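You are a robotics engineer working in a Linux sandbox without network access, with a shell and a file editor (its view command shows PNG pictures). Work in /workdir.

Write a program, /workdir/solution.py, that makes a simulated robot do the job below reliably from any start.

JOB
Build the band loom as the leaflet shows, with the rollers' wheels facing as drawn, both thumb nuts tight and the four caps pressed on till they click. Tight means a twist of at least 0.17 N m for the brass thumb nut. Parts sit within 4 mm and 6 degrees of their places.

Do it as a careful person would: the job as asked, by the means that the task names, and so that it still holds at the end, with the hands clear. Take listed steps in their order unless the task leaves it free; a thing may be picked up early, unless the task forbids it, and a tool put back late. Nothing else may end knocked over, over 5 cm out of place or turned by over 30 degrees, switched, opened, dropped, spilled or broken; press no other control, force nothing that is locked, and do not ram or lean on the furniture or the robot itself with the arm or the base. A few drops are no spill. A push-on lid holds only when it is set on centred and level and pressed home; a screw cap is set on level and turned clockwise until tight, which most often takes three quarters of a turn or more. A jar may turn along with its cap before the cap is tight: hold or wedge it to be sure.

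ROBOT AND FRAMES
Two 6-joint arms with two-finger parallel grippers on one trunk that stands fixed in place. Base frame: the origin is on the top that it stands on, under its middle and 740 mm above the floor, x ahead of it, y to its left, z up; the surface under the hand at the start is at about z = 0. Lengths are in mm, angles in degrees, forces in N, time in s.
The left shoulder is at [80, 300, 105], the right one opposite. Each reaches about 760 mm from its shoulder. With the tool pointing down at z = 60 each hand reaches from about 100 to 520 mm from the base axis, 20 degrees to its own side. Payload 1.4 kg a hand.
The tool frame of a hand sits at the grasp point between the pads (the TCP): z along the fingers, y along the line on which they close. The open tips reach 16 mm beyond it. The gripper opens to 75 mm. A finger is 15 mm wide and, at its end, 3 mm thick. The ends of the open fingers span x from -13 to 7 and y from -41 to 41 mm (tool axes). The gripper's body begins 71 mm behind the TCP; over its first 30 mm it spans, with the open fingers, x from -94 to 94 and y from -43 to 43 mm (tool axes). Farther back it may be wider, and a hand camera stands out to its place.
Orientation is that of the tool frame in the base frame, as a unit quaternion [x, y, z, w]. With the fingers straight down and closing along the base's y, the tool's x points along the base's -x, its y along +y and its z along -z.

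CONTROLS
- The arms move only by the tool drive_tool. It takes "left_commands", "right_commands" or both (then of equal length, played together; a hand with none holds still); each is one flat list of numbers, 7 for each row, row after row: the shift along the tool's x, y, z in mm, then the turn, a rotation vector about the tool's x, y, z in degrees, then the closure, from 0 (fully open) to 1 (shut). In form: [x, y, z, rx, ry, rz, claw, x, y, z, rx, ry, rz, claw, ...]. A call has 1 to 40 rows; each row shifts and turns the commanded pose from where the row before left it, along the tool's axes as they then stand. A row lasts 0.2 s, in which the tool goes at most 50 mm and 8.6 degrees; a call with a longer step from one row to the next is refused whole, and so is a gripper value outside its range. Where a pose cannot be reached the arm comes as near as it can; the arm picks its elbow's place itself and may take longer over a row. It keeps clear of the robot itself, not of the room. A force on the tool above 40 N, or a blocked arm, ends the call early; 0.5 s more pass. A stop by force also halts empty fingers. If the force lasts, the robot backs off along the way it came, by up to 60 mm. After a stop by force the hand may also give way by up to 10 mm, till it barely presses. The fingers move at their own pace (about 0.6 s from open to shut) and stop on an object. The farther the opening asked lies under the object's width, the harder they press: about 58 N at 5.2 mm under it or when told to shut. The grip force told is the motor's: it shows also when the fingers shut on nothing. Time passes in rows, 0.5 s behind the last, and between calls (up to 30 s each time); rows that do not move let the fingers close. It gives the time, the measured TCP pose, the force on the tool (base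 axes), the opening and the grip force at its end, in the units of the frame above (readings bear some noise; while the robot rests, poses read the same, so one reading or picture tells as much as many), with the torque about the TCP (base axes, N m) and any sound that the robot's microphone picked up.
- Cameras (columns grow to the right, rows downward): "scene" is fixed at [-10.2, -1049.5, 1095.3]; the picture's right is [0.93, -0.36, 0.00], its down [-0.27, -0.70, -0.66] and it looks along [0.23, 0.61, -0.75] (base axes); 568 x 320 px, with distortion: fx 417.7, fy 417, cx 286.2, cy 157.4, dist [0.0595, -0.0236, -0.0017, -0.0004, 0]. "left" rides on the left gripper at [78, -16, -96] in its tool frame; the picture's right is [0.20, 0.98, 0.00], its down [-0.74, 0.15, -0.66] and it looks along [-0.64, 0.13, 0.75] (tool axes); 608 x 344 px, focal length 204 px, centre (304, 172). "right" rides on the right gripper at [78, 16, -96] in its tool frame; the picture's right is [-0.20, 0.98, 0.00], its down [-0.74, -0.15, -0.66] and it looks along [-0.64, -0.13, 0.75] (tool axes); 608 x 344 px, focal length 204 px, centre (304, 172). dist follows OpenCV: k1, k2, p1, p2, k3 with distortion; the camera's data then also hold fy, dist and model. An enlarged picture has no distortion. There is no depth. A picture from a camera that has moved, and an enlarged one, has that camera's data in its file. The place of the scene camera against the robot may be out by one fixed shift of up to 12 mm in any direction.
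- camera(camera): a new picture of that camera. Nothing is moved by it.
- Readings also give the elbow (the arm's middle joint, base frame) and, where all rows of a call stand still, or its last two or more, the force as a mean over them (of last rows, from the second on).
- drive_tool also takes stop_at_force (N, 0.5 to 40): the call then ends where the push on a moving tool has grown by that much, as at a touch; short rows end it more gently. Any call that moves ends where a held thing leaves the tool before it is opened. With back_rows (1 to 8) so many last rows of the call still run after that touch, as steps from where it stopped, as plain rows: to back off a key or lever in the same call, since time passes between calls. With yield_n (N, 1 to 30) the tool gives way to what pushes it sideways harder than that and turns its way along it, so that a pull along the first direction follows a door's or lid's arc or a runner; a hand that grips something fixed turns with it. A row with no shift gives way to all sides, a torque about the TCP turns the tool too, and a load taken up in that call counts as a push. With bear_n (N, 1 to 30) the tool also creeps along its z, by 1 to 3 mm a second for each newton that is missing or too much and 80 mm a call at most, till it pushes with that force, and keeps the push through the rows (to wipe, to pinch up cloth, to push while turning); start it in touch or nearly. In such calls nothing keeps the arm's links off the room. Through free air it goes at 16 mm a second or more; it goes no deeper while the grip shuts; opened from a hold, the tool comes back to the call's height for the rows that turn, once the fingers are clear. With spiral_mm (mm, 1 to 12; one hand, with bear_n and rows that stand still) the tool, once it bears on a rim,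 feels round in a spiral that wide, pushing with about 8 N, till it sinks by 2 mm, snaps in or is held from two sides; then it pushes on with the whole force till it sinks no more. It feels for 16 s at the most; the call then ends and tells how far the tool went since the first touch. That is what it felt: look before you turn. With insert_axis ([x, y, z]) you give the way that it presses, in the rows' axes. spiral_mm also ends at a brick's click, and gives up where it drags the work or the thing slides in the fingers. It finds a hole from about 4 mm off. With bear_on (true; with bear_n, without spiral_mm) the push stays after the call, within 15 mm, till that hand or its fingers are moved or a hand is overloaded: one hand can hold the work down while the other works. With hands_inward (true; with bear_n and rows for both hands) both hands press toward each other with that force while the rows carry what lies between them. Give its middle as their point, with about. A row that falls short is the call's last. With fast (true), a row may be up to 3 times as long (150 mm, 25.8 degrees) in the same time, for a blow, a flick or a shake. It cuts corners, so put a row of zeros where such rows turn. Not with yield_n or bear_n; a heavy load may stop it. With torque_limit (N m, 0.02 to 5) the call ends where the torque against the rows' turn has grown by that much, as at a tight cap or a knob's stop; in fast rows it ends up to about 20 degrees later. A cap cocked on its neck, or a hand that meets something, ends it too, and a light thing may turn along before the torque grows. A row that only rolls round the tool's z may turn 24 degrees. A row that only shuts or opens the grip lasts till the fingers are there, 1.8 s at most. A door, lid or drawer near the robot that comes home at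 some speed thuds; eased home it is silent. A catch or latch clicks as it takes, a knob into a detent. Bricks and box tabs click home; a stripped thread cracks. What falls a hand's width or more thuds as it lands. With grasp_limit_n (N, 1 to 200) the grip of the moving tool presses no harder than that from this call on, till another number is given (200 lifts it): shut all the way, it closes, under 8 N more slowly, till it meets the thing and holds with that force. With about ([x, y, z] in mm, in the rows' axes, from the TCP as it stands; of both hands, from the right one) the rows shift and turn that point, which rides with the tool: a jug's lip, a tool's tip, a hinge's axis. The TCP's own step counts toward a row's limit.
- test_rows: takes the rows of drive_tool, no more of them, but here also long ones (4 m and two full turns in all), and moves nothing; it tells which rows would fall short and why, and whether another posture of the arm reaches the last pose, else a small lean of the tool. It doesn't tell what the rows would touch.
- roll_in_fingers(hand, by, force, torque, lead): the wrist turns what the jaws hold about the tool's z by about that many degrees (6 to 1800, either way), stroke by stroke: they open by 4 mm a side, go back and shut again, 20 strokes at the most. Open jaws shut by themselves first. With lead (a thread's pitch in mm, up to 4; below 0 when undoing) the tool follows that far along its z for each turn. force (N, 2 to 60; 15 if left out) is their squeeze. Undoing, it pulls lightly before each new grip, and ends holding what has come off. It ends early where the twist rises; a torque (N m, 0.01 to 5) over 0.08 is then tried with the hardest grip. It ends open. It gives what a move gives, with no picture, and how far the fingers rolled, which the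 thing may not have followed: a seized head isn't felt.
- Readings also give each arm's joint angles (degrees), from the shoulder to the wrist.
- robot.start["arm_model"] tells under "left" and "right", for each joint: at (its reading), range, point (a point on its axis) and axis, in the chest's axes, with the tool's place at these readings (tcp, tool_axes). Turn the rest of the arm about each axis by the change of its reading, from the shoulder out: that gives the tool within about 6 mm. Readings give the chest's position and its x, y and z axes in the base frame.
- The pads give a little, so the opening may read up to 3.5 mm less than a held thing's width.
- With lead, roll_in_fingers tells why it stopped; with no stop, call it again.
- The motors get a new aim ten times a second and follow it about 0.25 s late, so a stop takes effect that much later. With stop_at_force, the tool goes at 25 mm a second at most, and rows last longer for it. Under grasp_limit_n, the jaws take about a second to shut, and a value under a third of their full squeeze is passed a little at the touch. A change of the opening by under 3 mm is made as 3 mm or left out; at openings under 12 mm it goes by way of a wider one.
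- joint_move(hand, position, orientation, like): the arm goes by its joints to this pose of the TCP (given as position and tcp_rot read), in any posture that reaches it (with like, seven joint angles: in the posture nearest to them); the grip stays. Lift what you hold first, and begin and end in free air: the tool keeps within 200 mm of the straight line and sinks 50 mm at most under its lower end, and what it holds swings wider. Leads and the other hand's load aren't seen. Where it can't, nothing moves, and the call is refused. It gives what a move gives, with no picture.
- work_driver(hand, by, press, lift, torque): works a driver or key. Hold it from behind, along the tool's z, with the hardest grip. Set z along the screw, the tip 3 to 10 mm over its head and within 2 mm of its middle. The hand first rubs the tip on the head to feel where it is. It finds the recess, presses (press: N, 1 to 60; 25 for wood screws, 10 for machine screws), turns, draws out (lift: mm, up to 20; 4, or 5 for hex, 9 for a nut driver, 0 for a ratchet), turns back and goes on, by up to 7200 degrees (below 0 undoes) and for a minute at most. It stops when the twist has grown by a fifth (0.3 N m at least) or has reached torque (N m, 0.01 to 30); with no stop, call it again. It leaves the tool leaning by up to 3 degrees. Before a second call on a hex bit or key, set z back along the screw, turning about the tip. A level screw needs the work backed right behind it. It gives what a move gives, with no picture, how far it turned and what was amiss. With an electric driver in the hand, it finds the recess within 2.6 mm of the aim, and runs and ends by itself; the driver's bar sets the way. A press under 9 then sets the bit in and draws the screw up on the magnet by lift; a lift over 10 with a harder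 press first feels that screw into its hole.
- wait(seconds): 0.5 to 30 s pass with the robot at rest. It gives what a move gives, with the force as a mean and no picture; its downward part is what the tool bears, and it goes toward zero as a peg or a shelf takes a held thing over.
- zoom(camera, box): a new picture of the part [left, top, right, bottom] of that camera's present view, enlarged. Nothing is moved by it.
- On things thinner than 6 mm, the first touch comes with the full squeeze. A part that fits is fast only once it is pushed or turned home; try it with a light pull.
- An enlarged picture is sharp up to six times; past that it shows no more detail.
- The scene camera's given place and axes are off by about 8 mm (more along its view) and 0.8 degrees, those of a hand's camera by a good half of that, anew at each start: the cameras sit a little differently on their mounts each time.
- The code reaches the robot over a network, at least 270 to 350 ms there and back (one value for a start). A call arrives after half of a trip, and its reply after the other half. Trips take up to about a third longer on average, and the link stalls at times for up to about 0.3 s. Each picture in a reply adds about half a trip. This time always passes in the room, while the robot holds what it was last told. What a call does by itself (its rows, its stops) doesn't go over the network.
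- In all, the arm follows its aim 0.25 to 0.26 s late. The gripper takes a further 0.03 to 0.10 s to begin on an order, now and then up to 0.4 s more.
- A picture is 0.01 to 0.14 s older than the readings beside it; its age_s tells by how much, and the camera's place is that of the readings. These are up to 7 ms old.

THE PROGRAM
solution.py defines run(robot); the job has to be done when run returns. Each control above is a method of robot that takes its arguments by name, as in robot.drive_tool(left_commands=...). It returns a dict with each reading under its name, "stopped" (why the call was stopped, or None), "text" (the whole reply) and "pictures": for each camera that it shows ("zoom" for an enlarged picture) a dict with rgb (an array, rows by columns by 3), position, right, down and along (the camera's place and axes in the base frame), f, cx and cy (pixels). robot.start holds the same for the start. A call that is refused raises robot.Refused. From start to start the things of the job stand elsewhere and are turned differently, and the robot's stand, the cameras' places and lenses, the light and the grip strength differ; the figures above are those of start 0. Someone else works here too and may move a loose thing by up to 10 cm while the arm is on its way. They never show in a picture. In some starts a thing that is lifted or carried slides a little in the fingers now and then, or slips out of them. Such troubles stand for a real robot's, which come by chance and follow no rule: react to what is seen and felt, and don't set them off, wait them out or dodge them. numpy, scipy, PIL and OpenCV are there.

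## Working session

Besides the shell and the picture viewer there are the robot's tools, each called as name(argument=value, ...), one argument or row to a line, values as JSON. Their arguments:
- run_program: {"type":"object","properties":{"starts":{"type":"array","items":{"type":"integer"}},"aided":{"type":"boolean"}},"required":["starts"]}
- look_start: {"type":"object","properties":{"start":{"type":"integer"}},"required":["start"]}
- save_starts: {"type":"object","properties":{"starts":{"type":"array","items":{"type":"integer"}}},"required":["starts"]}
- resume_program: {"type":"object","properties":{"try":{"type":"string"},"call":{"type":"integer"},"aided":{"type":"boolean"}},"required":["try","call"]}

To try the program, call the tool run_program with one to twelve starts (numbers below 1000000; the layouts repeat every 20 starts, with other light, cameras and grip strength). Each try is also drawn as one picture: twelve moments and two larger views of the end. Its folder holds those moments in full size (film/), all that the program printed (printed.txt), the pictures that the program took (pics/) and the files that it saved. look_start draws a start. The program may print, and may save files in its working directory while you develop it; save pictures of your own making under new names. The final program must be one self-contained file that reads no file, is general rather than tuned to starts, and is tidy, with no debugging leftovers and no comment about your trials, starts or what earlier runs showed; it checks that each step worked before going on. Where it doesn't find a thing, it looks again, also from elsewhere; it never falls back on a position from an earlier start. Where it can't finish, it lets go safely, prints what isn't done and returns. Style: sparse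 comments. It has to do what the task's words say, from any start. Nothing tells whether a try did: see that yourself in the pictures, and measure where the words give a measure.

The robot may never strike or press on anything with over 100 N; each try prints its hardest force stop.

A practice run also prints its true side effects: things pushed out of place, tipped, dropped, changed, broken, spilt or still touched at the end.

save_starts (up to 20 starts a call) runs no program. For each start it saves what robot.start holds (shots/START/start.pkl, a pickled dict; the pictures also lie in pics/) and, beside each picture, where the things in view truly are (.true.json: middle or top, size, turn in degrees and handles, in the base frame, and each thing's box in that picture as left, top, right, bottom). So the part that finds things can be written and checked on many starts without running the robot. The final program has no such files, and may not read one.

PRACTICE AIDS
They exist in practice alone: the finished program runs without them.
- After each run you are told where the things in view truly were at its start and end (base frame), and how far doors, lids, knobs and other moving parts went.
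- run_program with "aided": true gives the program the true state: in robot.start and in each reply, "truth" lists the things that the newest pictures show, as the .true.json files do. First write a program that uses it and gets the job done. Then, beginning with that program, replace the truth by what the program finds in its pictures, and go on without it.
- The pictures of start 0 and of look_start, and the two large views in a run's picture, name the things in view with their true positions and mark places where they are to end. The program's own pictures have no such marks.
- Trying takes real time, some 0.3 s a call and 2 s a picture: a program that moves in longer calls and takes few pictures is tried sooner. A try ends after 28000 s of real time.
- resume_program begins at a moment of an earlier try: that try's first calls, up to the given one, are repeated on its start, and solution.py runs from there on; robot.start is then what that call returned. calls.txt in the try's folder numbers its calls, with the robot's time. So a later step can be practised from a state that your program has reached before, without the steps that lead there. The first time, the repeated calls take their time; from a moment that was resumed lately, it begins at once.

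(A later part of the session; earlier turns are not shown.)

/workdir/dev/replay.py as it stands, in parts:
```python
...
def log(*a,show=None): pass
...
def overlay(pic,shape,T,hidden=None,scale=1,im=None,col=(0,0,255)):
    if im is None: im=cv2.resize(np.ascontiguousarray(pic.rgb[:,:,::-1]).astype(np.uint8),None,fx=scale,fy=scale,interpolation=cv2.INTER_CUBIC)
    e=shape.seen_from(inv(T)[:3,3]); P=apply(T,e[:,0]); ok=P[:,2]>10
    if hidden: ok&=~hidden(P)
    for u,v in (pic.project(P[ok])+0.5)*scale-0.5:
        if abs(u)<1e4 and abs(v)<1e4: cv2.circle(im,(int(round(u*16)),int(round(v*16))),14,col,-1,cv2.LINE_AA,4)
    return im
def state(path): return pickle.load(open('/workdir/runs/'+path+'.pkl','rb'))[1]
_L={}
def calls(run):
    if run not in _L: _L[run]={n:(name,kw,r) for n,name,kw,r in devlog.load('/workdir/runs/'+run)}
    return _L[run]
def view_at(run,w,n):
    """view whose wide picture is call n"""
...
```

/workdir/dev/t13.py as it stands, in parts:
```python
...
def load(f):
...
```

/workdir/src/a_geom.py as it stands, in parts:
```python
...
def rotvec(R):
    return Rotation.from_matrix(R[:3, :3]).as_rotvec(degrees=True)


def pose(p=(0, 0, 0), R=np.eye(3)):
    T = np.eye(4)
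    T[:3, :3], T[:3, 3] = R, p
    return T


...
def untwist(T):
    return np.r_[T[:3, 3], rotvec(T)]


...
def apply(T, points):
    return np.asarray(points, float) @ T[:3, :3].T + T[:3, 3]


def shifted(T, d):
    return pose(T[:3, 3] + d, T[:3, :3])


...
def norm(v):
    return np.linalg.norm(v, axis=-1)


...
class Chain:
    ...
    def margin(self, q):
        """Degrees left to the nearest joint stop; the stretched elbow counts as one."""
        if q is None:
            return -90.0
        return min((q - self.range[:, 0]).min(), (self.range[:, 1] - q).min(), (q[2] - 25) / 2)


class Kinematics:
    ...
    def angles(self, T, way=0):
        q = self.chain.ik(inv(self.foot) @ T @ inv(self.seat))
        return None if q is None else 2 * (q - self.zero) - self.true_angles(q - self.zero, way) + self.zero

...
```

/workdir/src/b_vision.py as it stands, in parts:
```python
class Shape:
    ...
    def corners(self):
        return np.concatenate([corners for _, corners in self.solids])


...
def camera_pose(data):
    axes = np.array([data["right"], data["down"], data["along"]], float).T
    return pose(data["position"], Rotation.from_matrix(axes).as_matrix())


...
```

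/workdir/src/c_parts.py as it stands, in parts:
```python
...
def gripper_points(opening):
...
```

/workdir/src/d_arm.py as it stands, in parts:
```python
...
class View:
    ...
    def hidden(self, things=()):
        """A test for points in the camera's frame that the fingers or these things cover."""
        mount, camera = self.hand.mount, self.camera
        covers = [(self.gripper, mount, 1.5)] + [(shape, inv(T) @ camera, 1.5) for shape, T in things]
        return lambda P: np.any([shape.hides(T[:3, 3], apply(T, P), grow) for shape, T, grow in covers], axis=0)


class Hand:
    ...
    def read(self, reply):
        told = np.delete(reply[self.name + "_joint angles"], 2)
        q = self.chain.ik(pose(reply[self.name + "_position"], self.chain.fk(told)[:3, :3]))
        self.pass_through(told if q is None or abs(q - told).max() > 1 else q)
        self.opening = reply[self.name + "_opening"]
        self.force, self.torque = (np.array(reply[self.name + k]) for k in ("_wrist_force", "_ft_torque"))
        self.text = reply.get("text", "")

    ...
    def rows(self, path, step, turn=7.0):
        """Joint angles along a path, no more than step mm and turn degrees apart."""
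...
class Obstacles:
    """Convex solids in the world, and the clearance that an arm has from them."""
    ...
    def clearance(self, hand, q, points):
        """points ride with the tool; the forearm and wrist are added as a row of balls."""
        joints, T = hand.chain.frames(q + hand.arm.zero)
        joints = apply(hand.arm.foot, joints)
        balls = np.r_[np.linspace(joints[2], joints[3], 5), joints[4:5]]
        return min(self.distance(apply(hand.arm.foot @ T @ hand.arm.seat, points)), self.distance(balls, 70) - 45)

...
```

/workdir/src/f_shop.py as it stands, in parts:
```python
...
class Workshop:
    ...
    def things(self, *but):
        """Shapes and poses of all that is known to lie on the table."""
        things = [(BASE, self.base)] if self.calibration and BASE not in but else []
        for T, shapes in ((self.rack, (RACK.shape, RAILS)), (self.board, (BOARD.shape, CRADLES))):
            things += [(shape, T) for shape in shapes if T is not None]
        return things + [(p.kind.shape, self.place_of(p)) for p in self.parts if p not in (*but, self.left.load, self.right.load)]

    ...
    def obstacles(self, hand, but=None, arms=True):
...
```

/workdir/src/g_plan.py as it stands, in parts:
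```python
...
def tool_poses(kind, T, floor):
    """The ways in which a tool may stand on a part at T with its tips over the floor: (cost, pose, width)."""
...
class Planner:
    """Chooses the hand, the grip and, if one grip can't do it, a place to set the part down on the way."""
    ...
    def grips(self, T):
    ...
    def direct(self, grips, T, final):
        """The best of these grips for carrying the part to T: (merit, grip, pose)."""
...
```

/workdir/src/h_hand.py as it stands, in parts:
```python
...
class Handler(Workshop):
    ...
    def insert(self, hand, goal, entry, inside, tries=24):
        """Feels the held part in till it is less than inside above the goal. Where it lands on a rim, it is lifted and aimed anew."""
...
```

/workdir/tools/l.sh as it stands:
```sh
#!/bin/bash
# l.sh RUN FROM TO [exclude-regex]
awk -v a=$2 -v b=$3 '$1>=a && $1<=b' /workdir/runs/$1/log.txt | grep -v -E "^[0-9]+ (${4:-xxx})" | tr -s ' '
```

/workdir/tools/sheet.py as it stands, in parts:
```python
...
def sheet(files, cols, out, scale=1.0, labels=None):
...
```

View /workdir/view/s.png

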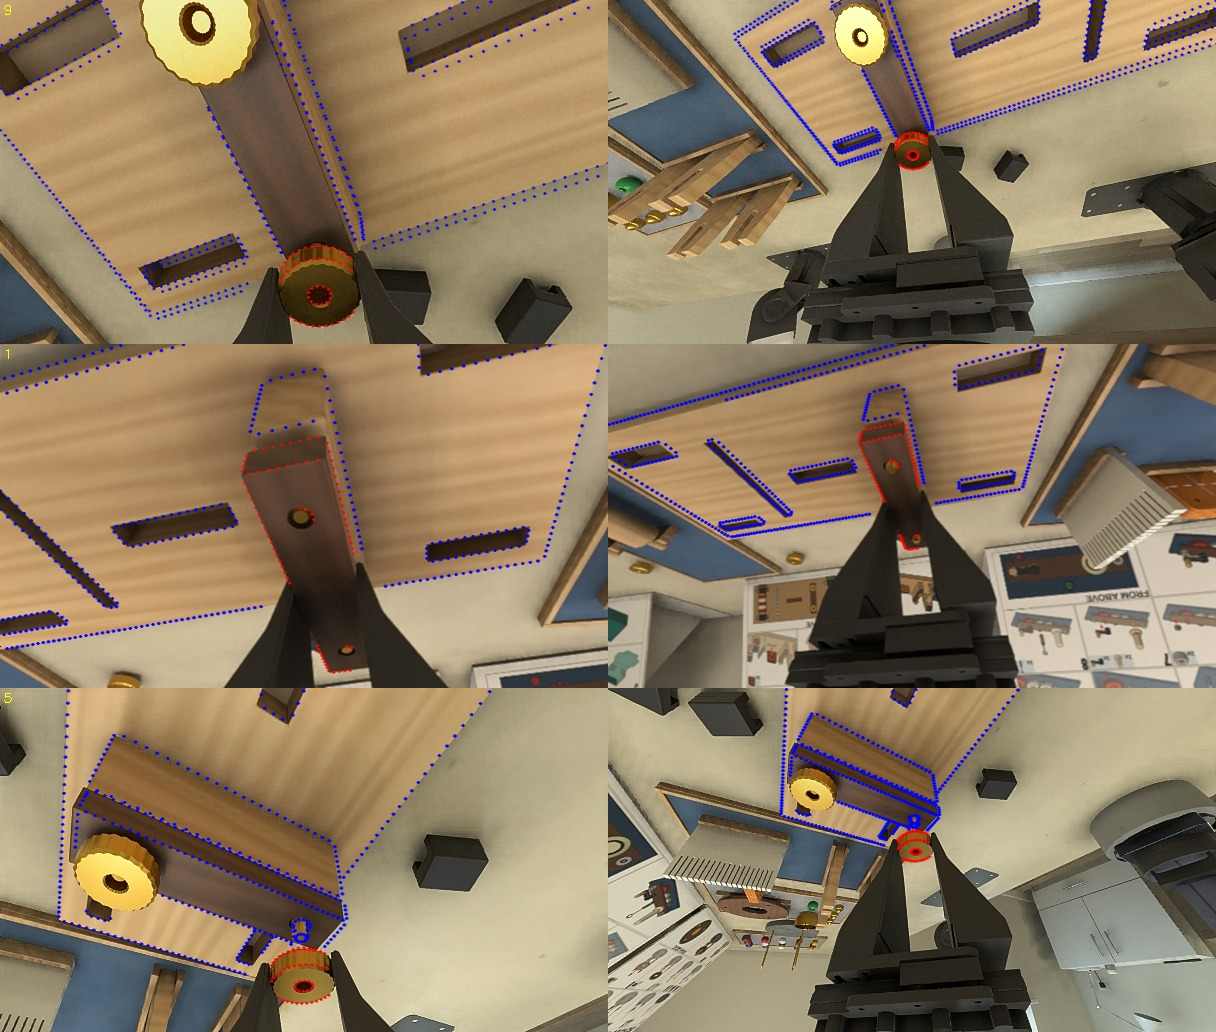

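```bash
cd /workdir && grep -h "fitted bar" runs/028_*/log.txt; cat > dev/t29.py <<'EOF'
exec(open('/workdir/dev/replay.py').read())
for run,ns in (('028_start9',(339,343)),('028_start1',(108,113)),('028_start5',(316,319))):
    L=calls(run)
    for n in ns:
        a,b=L[n-1][2]['pictures']['zoom'],list(L[n][2]['pictures'].values())[0]
        print(run,n,untwist(inv(camera_pose(a))@camera_pose(b)),a.get('age_s'),b.get('age_s'),L[n-2][2].get('time'),L[n-1][2].get('time'),L[n][2].get('time'),a['f'],a['cx'],a['cy'],a['rgb'].shape,L[n-1][1])
    del _L[run]
EOF
python3 dev/t29.py; tools/l.sh 028_start5 120 160 "load|steer" | tail -12
```

```text
112 fitted bar 0.88 69 [-65.81  -0.22  70.06   0.    -0.14 179.97]
179 fitted bar 0.94 79 [-66.04   0.1   70.68  -0.38   0.12 179.8 ]
124 fitted bar 0.92 118 [-65.93  -0.6   71.47  -0.26   0.76 179.72]
134 fitted bar 0.93 120 [-66.03  -0.44  71.53  -0.22   1.08 179.88]
028_start9 339 [ 0.09 -0.03 -0.03 -0.   -0.    0.  ] 0.031 0.024 647.6 None None 441.9 319.2 332.7 (344, 608, 3) {'camera': 'right', 'box': [157, 19, 437, 177]}
028_start9 343 [-1.08 -1.81  1.1   0.03  0.   -0.28] 0.046 0.032 651.9 None None 451.6 317.3 332.9 (344, 608, 3) {'camera': 'right', 'box': [162, 22, 434, 177]}
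028_start1 108 [ 0.    0.    0.    0.   -0.01 -0.  ] 0.05 0.028 222.5 None None 359.7 335.8 269.2 (344, 608, 3) {'camera': 'right', 'box': [114, 20, 458, 214]}
028_start1 113 [-0.54 -3.63  2.67  0.08 -0.05 -0.06] 0.054 0.049 228.8 None None 376.0 340.0 266.2 (344, 608, 3) {'camera': 'right', 'box': [120, 28, 449, 214]}
028_start5 316 [-0.27 -0.66  0.29  0.02 -0.09 -0.18] 0.043 0.041 580.8 None None 382.5 295.5 323.3 (344, 608, 3) {'camera': 'right', 'box': [147, 0, 470, 183]}
028_start5 319 [ 0.  0.  0. -0.  0.  0.] 0.021 0.02 584.9 None None 370.4 296.7 313.1 (344, 608, 3) {'camera': 'right', 'box': [141, 0, 475, 189]}
139 shut 23.6 [-0.41 0.21 0.63 0.06 0.13 -0.08]
147 sight left 0.82 373 [-2.12 0.71 -1.17 -0.24 0.88 0.55]
147 off [ 3.15 -0.27 31.92 0.35 0.03 -0.34]
150 sight left 0.82 369 [ 0.33 0.41 -1.57 -0.17 0.83 0.02]
150 off [ 1.91 -0.46 17.66 0.03 -0.04 -0.03]
153 sight left 0.82 341 [-0.23 0.02 -1.57 -0.15 0.86 0.01]
153 off [ 0.53 -0.27 13.96 -0.08 0.03 -0.05]
154 sink 13.97 6.91 1.51 [ 1.5 -4. 5.3]
155 sink 6.91 6.47 1.19 [ 4.8 -5.2 9.7]
157 sight left 0.82 314 [-0.05 0.6 -1.89 0.06 0.74 0.06]
157 off [ 0.38 1.74 7.2 -1.12 0.34 -0.33]
157 sunk 7.18
```

```bash
cd /workdir && cat > dev/t29.py <<'EOF'
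exec(open('/workdir/dev/replay.py').read())
w=state('028_start5/c319'); ims=[]
bar=[p for p in w.parts if p.kind is BAR][0]; print(untwist(bar.goal))
for n in (147,309):
    v=view_at('028_start5',w,n); g=inv(v.camera)@w.base
    covers=w.things(BASE)
    f=Fit(v.pictures,BASE,g,np.diag([5,5,4,.7,.7,2]),v.hidden(covers)); print(n,f.score,f.count,untwist(inv(g)@f.pose))
    b=Fit(v.pictures,BAR.shape,f.pose@pose((-66,0,71)),np.diag([2,2,2,1,1,1.]),v.hidden(w.things(bar))); print(b.score,untwist(inv(f.pose)@b.pose))
    im=overlay(v.pictures[0],BASE,f.pose,v.hidden(covers),2,col=(255,0,0)); ims.append(overlay(v.pictures[0],BAR.shape,b.pose,None,2,im))
sheet(ims,1,'view/s.png',1.0,['a','b'])
EOF
python3 dev/t29.py
```

```text
[-65.93  -0.6   71.47  -0.26   0.76 179.72]
147 0.9795918367346939 147 [-3.22  0.49 -0.01  0.06  0.32  0.39]
1.0 [-64.65   0.4   70.72  -0.17   0.09  -0.22]
309 0.9244186046511628 172 [-1.97  0.79  0.82 -0.05 -0.12 -0.15]
0.9338842975206612 [-64.78   0.77  70.69  -0.11   0.11  -0.21]
```

View /workdir/view/s.png

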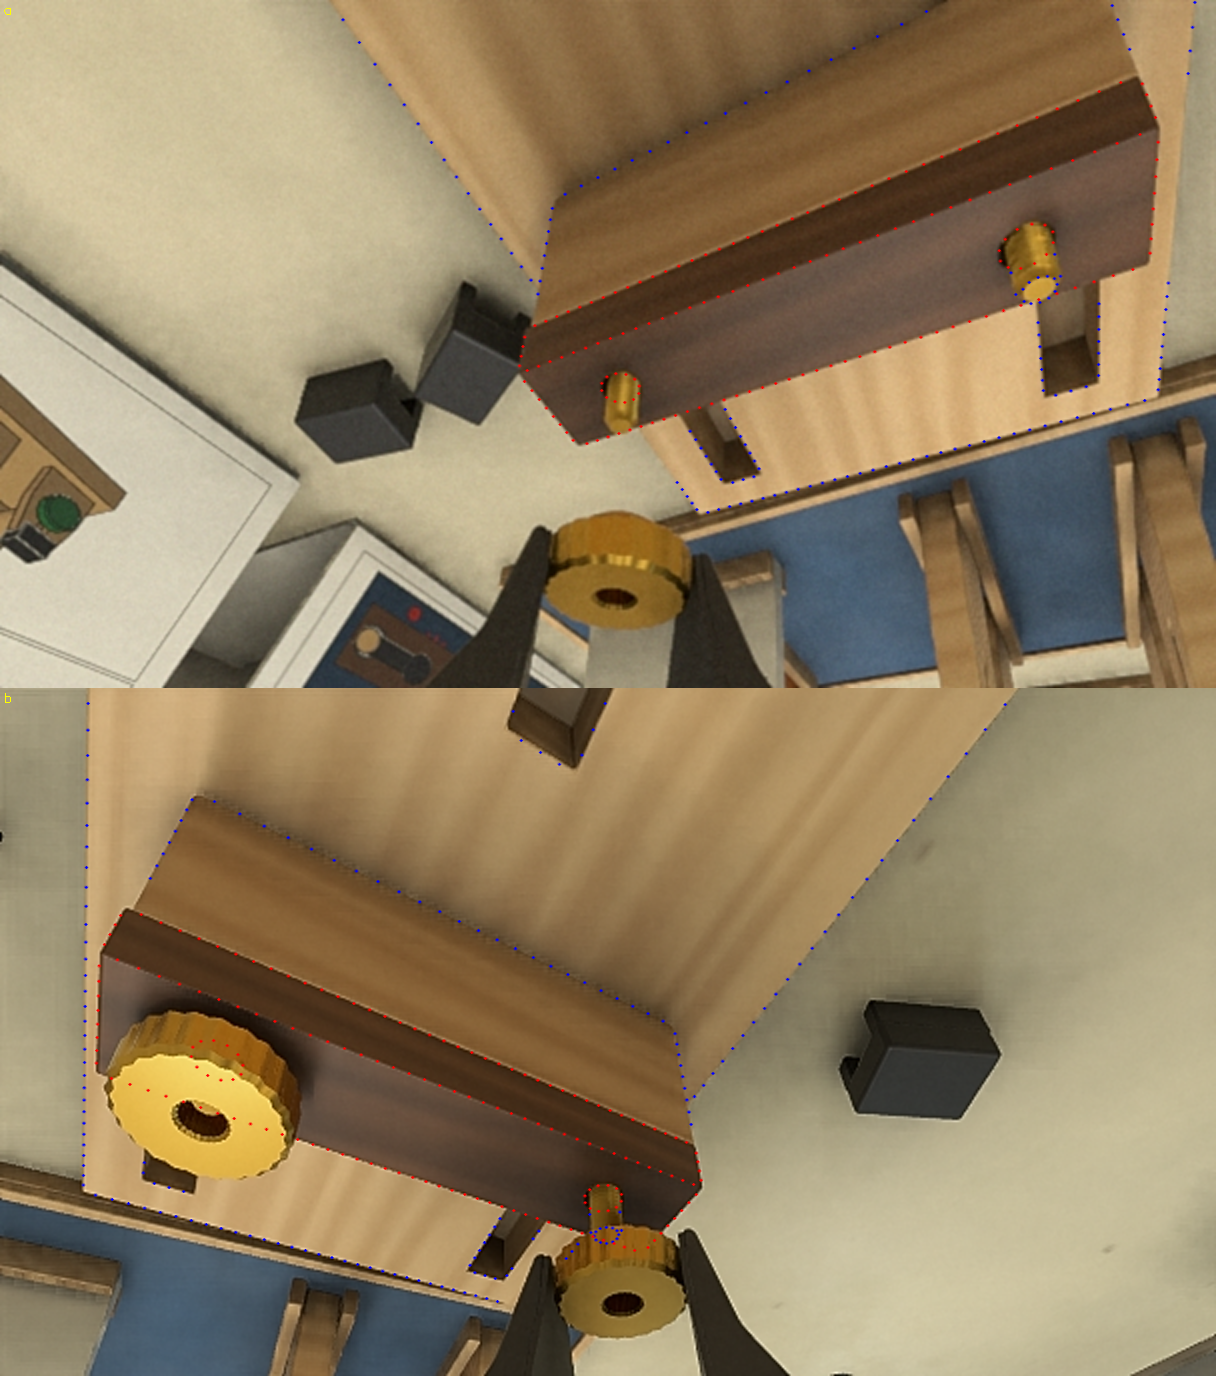

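```bash
cd /workdir && cat > dev/t30.py <<'EOF'
exec(open('/workdir/dev/replay.py').read())
import re
for run,ck,rng in (('028_start5','c319',(125,320)),('028_start9','c518',(135,518)),('028_start1','c1019',(180,560)),('028_start0','c302',(113,302))):
    w=state(run+'/'+ck); bar=[p for p in w.parts if p.kind is BAR][0]
    ns=sorted({int(l.split()[0]) for l in open('/workdir/runs/%s/log.txt'%run) if ' sight ' in l and rng[0]<int(l.split()[0])<rng[1]})
    for n in ns[::max(1,len(ns)//7)]:
        v=view_at(run,w,n); g=inv(v.camera)@w.base; covers=w.things(BASE)
        f=Fit(v.pictures,BASE,g,np.diag([6,6,4,.7,.7,2]),v.hidden(covers))
        b=Fit(v.pictures,BAR.shape,f.pose@pose((-66,0,70.7)),np.diag([2,2,2,.3,.3,.5]),v.hidden(w.things(bar)))
        eye=inv(f.pose)[:3,3]-(-66,0,70.7); d=(inv(f.pose)@b.pose)[:3,3]-(-66,0,70.7); e=eye/norm(eye)
        print(run[4:],n,v.hand.name[0],'%.2f %d %.2f %d'%(f.score,f.count,b.score,b.count),'eye',eye.round(),'d',d.round(1),'along %.1f'%(d@e),'perp',(d-e*(d@e)).round(1),'tilt',rotvec(inv(g)@f.pose)[:2].round(1))
    del _L[run]
EOF
python3 dev/t30.py
```

```text
start5 147 l 0.98 147 1.00 87 eye [ 92. -24. 113.] d [1.3 0.4 0. ] along 0.8 perp [ 0.8  0.5 -0.6] tilt [0.1 0.3]
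start5 157 l 0.89 132 1.00 83 eye [ 95. -24.  87.] d [ 1.2  0.  -0.2] along 0.7 perp [ 0.6  0.2 -0.7] tilt [0.1 0.2]
start5 180 l 1.00 201 0.94 90 eye [ 75.  38. 127.] d [ 0.8  0.4 -0.2] along 0.4 perp [ 0.7  0.3 -0.5] tilt [0.2 0.1]
start5 208 l 0.99 197 0.93 88 eye [ 75.  37. 127.] d [ 0.8  0.4 -0.2] along 0.4 perp [ 0.6  0.4 -0.5] tilt [0.  0.1]
start5 235 l 0.99 196 0.98 126 eye [ 75.  38. 125.] d [ 0.8  0.6 -0.2] along 0.3 perp [ 0.6  0.5 -0.5] tilt [0.  0.2]
start5 263 l 0.99 192 0.97 123 eye [ 74.  38. 123.] d [ 0.9  0.9 -0.2] along 0.5 perp [ 0.7  0.7 -0.6] tilt [0.1 0.2]
start5 309 r 0.93 172 0.94 131 eye [ 93.  25. 109.] d [1.2 0.8 0. ] along 0.9 perp [ 0.7  0.6 -0.7] tilt [-0.  -0.1]
start5 319 r 0.95 178 0.97 93 eye [ 97.  25. 117.] d [1.2 0.8 0. ] along 0.9 perp [ 0.6  0.7 -0.7] tilt [-0.1 -0.2]
start9 157 r 0.95 189 0.99 111 eye [ 90.  52. 147.] d [1.  0.4 0.2] along 0.8 perp [ 0.6  0.2 -0.5] tilt [-0.4 -0.1]
start9 173 r 0.97 167 0.98 113 eye [ 93.  51. 129.] d [1.  0.3 0. ] along 0.7 perp [ 0.6  0.1 -0.5] tilt [-0.4 -0. ]
start9 211 r 0.98 358 0.92 76 eye [ 58. 107. 124.] d [0.6 0.7 0.2] along 0.8 perp [ 0.4  0.3 -0.4] tilt [ 0.1 -0.3]
start9 262 r 0.99 355 0.88 75 eye [ 57. 107. 121.] d [0.8 0.7 0.4] along 1.0 perp [ 0.5  0.1 -0.3] tilt [ 0.  -0.1]
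start9 330 r 1.00 263 0.89 57 eye [ 26.  37. 134.] d [0.8 0.  0.8] along 0.9 perp [ 0.7 -0.2 -0.1] tilt [ 0.2 -0.2]
start9 379 r 1.00 239 0.99 102 eye [ 44.  54. 152.] d [0.6 0.7 0.9] along 1.2 perp [ 0.3  0.3 -0.2] tilt [-0.   0.2]
start9 401 r 1.00 265 0.97 58 eye [ 29.  37. 137.] d [0.7 0.3 0.1] along 0.3 perp [ 0.7  0.2 -0.2] tilt [ 0.2 -0.2]
start9 451 r 1.00 269 0.98 60 eye [ 29.  38. 134.] d [0.8 0.3 0.2] along 0.4 perp [ 0.7  0.2 -0.2] tilt [ 0.1 -0.2]
start1 202 r 1.00 153 0.99 106 eye [ 93.  65. 140.] d [ 0.3  0.3 -0.6] along -0.2 perp [ 0.4  0.4 -0.4] tilt [-0.1 -0.2]
start1 222 r 0.99 157 0.99 103 eye [ 94.  62. 121.] d [ 0.3  0.3 -0.6] along -0.2 perp [ 0.4  0.4 -0.5] tilt [-0.  -0.2]
start1 243 r 0.97 159 0.99 103 eye [ 93.  63. 121.] d [ 0.2  0.2 -0.6] along -0.2 perp [ 0.4  0.3 -0.5] tilt [-0.1 -0.2]
start1 269 r 0.97 271 0.94 82 eye [ 67. 104. 120.] d [ 0.3  0.8 -0.2] along 0.5 perp [ 0.1  0.5 -0.5] tilt [ 0.1 -0.2]
start1 331 r 0.98 274 0.95 80 eye [ 67. 106. 116.] d [ 0.4  0.7 -0. ] along 0.6 perp [ 0.2  0.3 -0.4] tilt [-0.  -0.2]
start1 410 r 0.99 163 1.00 103 eye [ 46.  33. 133.] d [0.4 0.5 0.1] along 0.3 perp [ 0.3  0.4 -0.2] tilt [-0.1 -0.1]
start1 450 r 0.99 175 1.00 113 eye [ 46.  34. 131.] d [0.5 0.6 0. ] along 0.3 perp [ 0.4  0.5 -0.3] tilt [ 0.1 -0.2]
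start1 510 r 0.99 178 0.99 113 eye [ 46.  35. 128.] d [0.5 0.6 0. ] along 0.3 perp [ 0.4  0.5 -0.3] tilt [ 0.  -0.2]
start0 133 r 0.95 131 0.96 133 eye [122.  33.  97.] d [ 1.3  0.  -0.3] along 0.8 perp [ 0.7 -0.2 -0.8] tilt [0.2 0.1]
start0 142 r 0.94 137 0.95 135 eye [122.  32.  80.] d [ 0.9 -0.1 -0.4] along 0.5 perp [ 0.5 -0.2 -0.7] tilt [0.  0.3]
start0 154 r 0.94 143 0.95 134 eye [124.  31.  74.] d [ 0.9 -0.2 -0.5] along 0.5 perp [ 0.5 -0.3 -0.7] tilt [0.1 0.7]
start0 170 r 0.96 204 0.92 118 eye [ 95.  57. 143.] d [ 0.7 -0.2 -0. ] along 0.3 perp [ 0.5 -0.3 -0.3] tilt [-0.   0.2]
start0 195 r 0.97 186 0.94 125 eye [ 90.  60. 116.] d [ 0.8 -0.3 -0.3] along 0.1 perp [ 0.7 -0.3 -0.4] tilt [0.2 0. ]
start0 225 r 0.97 184 0.92 78 eye [ 91.  60. 115.] d [ 0.9 -0.4 -0.3] along 0.2 perp [ 0.8 -0.4 -0.4] tilt [0.3 0.1]
start0 255 r 0.97 183 0.88 77 eye [ 91.  59. 113.] d [ 1.  -0.2 -0.3] along 0.3 perp [ 0.8 -0.3 -0.5] tilt [0.2 0.1]
start0 285 r 0.97 176 0.94 116 eye [ 90.  59. 112.] d [ 1.  -0.2 -0.3] along 0.3 perp [ 0.9 -0.3 -0.5] tilt [0.2 0.1]
```

```bash
cd /workdir && tools/l.sh 028_start7 60 120 "calib"; tools/l.sh 028_start10 60 100 "calib"; python3 - <<'EOF'
import cv2,sys,glob; sys.path.insert(0,'tools'); from sheet import sheet
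sheet([cv2.imread(sorted(glob.glob('runs/028_start%d/fits/*.jpg'%a))[0]) for a in (7,10)],1,'view/s.png',1.0,['7','10'])
EOF
```

```text
87 trays [(1.0, array([296., 152.]), 88), (0.96, array([ 324., -432.]), 88), (0.51, array([584., 116.]), 0)]
87 racks [np.float64(0.57), np.float64(1.1), np.float64(0.38), np.float64(0.43)]
87 detect bar [(0.77, array([ 402., -447., 14.])), (0.33, array([ 423., -426., 14.]))]
87 detect nut [(0.81, array([ 144., -286., 5.])), (0.78, array([ 401., -550., 6.]))]
87 detect green roller [(0.82, array([ 273., -392., 29.]))]
87 detect red roller [(0.73, array([ 272., -466., 27.])), (0.44, array([ 333., -463., 29.])), (0.37, array([ 237., -465., 29.])), (0.33, array([ 309., -464., 29.]))]
87 detect cap [(0.84, array([172., -92., 9.])), (0.79, array([ 428., -310., 7.])), (0.74, array([ 410., -251., 8.])), (0.73, array([ 406., -152., 10.])), (0.44, array([548., 45., 9.])), (0.36, array([ 597., -476., 6.]))]
87 plan bar [ 402. -447. 14.] ('right', 'final', 4.7, 0, 22)
91 part bar 1.0 83 0.0 [ 1.2 -0.56 -0.57 0.28 0.05 0.12]
91 TROUBLE the bar is not where it was
100 detect bar [(0.76, array([ 400., -446., 14.]))]
100 plan bar [ 400. -446. 14.] ('right', 'final', 4.7, 0, 22)
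104 part bar 1.0 83 0.0 [-0.91 -1.09 -0.42 0.2 -0.04 -0.13]
104 TROUBLE the bar is not where it was
113 detect bar [(0.72, array([ 400., -447., 13.]))]
113 plan bar [ 400. -447. 13.] ('right', 'final', 4.7, 0, 22)
117 part bar 1.0 83 0.0 [-0.78 -1.07 0.41 0.05 0. -0.06]
117 TROUBLE the bar is not where it was
75 trays [(1.0, array([348., 112.]), 84), (0.92, array([ 344., -468.]), 88), (0.5, array([612., 104.]), 0)]
75 racks [np.float64(0.6), np.float64(1.12), np.float64(0.39), np.float64(0.55)]
75 detect bar [(0.87, array([ 425., -437., 13.])), (0.35, array([311., 150., 14.])), (0.33, array([ 316., -109., 30.]))]
75 detect nut [(0.79, array([ 305., -605., 6.])), (0.77, array([ 514., -601., 6.]))]
75 detect green roller [(0.68, array([ 296., -429., 29.]))]
75 detect red roller [(0.63, array([ 290., -501., 27.])), (0.5, array([ 257., -499., 29.])), (0.4, array([ 327., -501., 30.])), (0.3, array([ 233., -494., 28.]))]
75 detect cap [(0.93, array([ 193., -224., 9.])), (0.86, array([ 444., -120., 9.])), (0.86, array([ 479., -170., 10.])), (0.81, array([ 449., -228., 9.])), (0.4, array([555., -5., 10.])), (0.36, array([ 291., -386., 10.]))]
75 plan bar [ 425. -437. 13.] ('right', 'final', 5.0, 0, 22)
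79 part bar 0.99 85 0.92 [-0.66 -0.15 -0.61 0.2 0.02 0.19]
83 part bar 0.99 82 0.0 [-0.03 -0.45 0.08 -0.26 -0.02 -0.07]
83 TROUBLE the bar is not where it was
92 detect bar [(0.79, array([ 424., -438., 13.])), (0.35, array([ 314., -222., 35.]))]
92 plan bar [ 424. -438. 13.] ('right', 'final', 5.0, 0, 22)
96 part bar 1.0 82 0.0 [ 0.58 -1. -0.55 0.05 0.07 0.08]
96 part bar 1.0 82 0.0 [ 0.61 -0.93 -0.4 0.17 0.08 0.05]
96 TROUBLE the bar is not where it was
```

View /workdir/view/s.png

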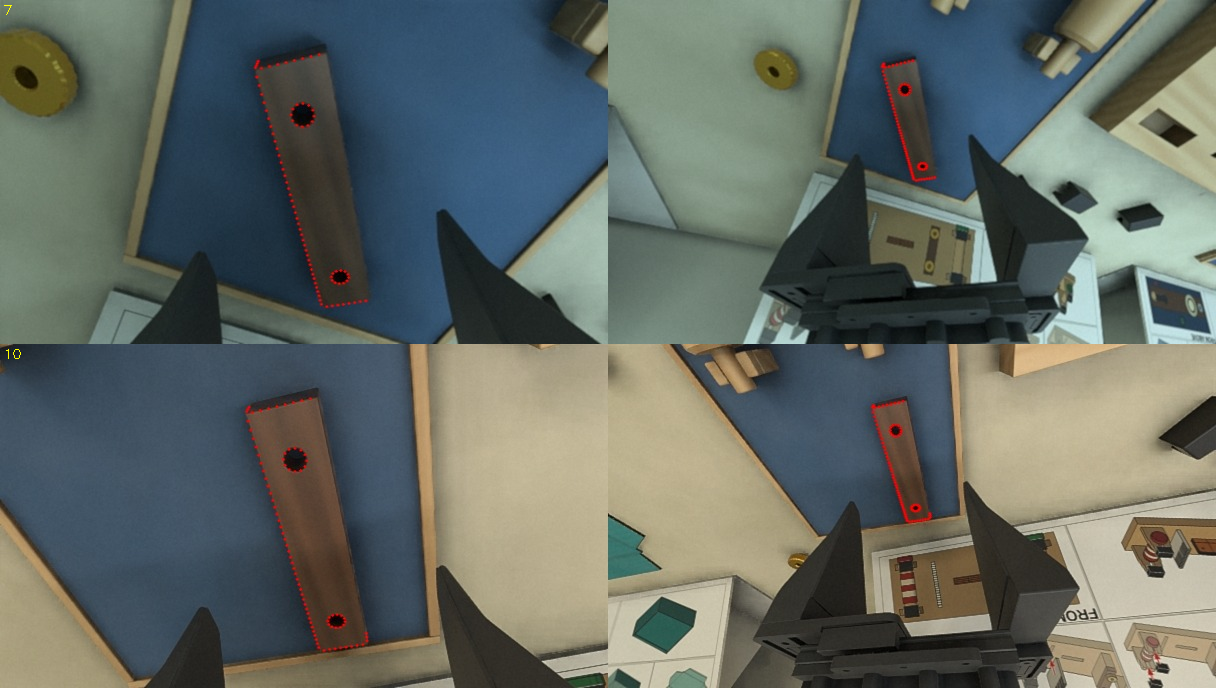

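```bash
cd /workdir && cat > dev/t31.py <<'EOF'
exec(open('/workdir/dev/replay.py').read())
n,w,e=pickle.load(open('/workdir/runs/028_start0/c302.pkl','rb')); st=e['steps'][2]
part=[p for p in w.parts if p.kind is NUT and p.goal is None][0]; print(untwist(part.pose),untwist(inv(w.board)@part.pose))
pl=Planner(w,part,st); g=pl.grips(part.pose); print(len(g),len(list(tool_poses(NUT,part.pose,5))))
for G in list(tool_poses(NUT,part.pose,apply(part.pose,NUT.shape.corners())[:,2].min()))[::25]:
    hand=w.right; tool=part.pose@G[1]; q=hand.arm.angles(tool)
    if q is None: continue
    pts=gripper_points(41); print(round(hand.chain.margin(q)),[round(Obstacles([t]).clearance(hand,q,pts),1) for t in [(s,np.eye(4)) for s in w.unknown]+w.things(part) if Obstacles([t]).clearance(hand,q,pts)<3],[i for i,t in enumerate([(s,np.eye(4)) for s in w.unknown]+w.things(part)) if Obstacles([t]).clearance(hand,q,pts)<1])
n,w,e=pickle.load(open('/workdir/runs/028_start5/c353.pkl','rb')); st=e['steps'][2]; hand=w.left
pl=Planner(w,hand.load,st); _,_,T=pl.direct([hand.hold],pl.goal,True); q=hand.angles(shifted(T@inv(hand.in_tool),34*Z)); print(hand.q,q,w.right.q)
pts=np.r_[gripper_points(24),apply(hand.in_tool,NUT.shape.corners())]; ob=w.obstacles(hand); back=np.eye(6)[1]
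for a,b in ((0,0),(6,6),(13,6),(22,13)):
    path=[hand.q,hand.q-a*back,q-b*back,q]; print(a,b,[round(ob.clearance(hand,r,pts)) for r in hand.rows(path,14,4)])
EOF
python3 dev/t31.py; grep -E "detect nut|plan nut" runs/028_start0/log.txt | head -4
```

```text
[ 527.33 -514.77   11.77   -0.36   -0.18   90.  ] [ 55.38 105.48  11.77  -0.18  -0.53 178.8 ]
0 336
33 [np.float64(-0.6), np.float64(1.2), np.float64(-1.2)] [24, 35]
-40 [np.float64(-17.6), np.float64(-17.6), np.float64(-17.6), np.float64(-17.6), np.float64(-17.6), np.float64(-17.6), np.float64(-17.6), np.float64(-17.6), np.float64(-17.6), np.float64(-17.6), np.float64(-17.6), np.float64(-17.6), np.float64(-17.6), np.float64(-17.6), np.float64(-17.6), np.float64(-17.6), np.float64(-17.6), np.float64(-17.6), np.float64(-17.6), np.float64(-17.6), np.float64(-17.6), np.float64(-17.6), np.float64(-17.6), np.float64(-17.6), np.float64(-17.6), np.float64(-17.6), np.float64(-17.6), np.float64(-17.6), np.float64(-17.6), np.float64(-17.6), np.float64(-17.6), np.float64(-17.6), np.float64(-17.6), np.float64(-17.6), np.float64(-17.6), np.float64(-17.6), np.float64(-17.6), np.float64(-17.6), np.float64(-17.6), np.float64(-17.6)] [0, 1, 2, 3, 4, 5, 6, 7, 8, 9, 10, 11, 12, 13, 14, 15, 16, 17, 18, 19, 20, 21, 22, 23, 24, 25, 26, 27, 28, 29, 30, 31, 32, 33, 34, 35, 36, 37, 38, 39]
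-19 [np.float64(-0.9), np.float64(-0.9), np.float64(-0.9), np.float64(-0.9), np.float64(-0.9), np.float64(-0.9), np.float64(-0.9), np.float64(-0.9), np.float64(-0.9), np.float64(-0.9), np.float64(-0.9), np.float64(-0.9), np.float64(-0.9), np.float64(-0.9), np.float64(-0.9), np.float64(-0.9), np.float64(-0.9), np.float64(-0.9), np.float64(-0.9), np.float64(-0.9), np.float64(-0.9), np.float64(-0.9), np.float64(-0.9), np.float64(-0.9), np.float64(-1.3), np.float64(-0.9), np.float64(-0.9), np.float64(-0.9), np.float64(-0.9), np.float64(-0.9), np.float64(-0.9), np.float64(-0.9), np.float64(-0.9), np.float64(-0.9), np.float64(-0.9), np.float64(-0.9), np.float64(-0.9), np.float64(-0.9), np.float64(-0.9), np.float64(-0.9)] [0, 1, 2, 3, 4, 5, 6, 7, 8, 9, 10, 11, 12, 13, 14, 15, 16, 17, 18, 19, 20, 21, 22, 23, 24, 25, 26, 27, 28, 29, 30, 31, 32, 33, 34, 35, 36, 37, 38, 39]
2 [np.float64(-1.7), np.float64(-1.7)] [24, 38]
18 [np.float64(-1.5)] [24]
-6 [np.float64(-1.7)] [24]
11 [np.float64(-1.4)] [24]
21 [np.float64(-1.1)] [24]
29 [np.float64(-1.4), np.float64(2.9), np.float64(-4.0)] [24, 35]
[ 76.42  10.32 106.99  53.59  87.4  -13.78] [ 39.67  11.09  89.79  81.41  96.52 109.32] [-45.19 -17.72  97.7   71.72  89.91  -0.59]
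0 0 [4, 8, 12, 16, 20, 22, 23, 21, 16, 13, 13, 14, 13, 7, 1, 0, 2, 6, 9, 14, 19, 24, 25, 25, 25, 25, 25, 25, 25, 25, 25, 23, 24, 20, 22, 23, 22, 20, 22, 23, 25, 25, 25]
6 6 [3, 1, -1, 2, 6, 9, 13, 16, 20, 22, 21, 17, 12, 12, 13, 12, 6, 0, -1, -1, 3, 7, 12, 17, 23, 25, 25, 25, 25, 25, 25, 25, 25, 25, 25, 25, 25, 25, 25, 25, 25, 25, 25, 25, 25, 25, 25]
13 6 [2, 0, -3, 6, 6, 10, 14, 17, 17, 17, 17, 17, 18, 21, 18, 13, 10, 12, 11, 5, 0, -2, -2, 2, 7, 12, 18, 24, 25, 25, 25, 25, 25, 25, 25, 25, 25, 25, 25, 25, 25, 25, 25, 25, 25, 25, 25, 25, 25]
22 13 [2, -1, -3, 8, 5, 2, -1, -2, -1, 3, 7, 10, 14, 18, 21, 21, 18, 17, 19, 20, 15, 10, 11, 9, 2, 0, -2, -2, 2, 8, 14, 18, 23, 25, 25, 25, 25, 25, 25, 25, 25, 25, 25, 25, 25, 25, 25, 25, 25, 25, 25, 25, 25, 25]
75 detect nut [(0.66, array([ 585., -534.,    7.])), (0.49, array([ 527., -515.,   12.]))]
112 plan nut [ 527. -515.   12.] None
112 plan nut [ 585. -534.    7.] ('right', 'final', 0.5, 32, 25)
302 plan nut [ 527. -515.   12.] None
```

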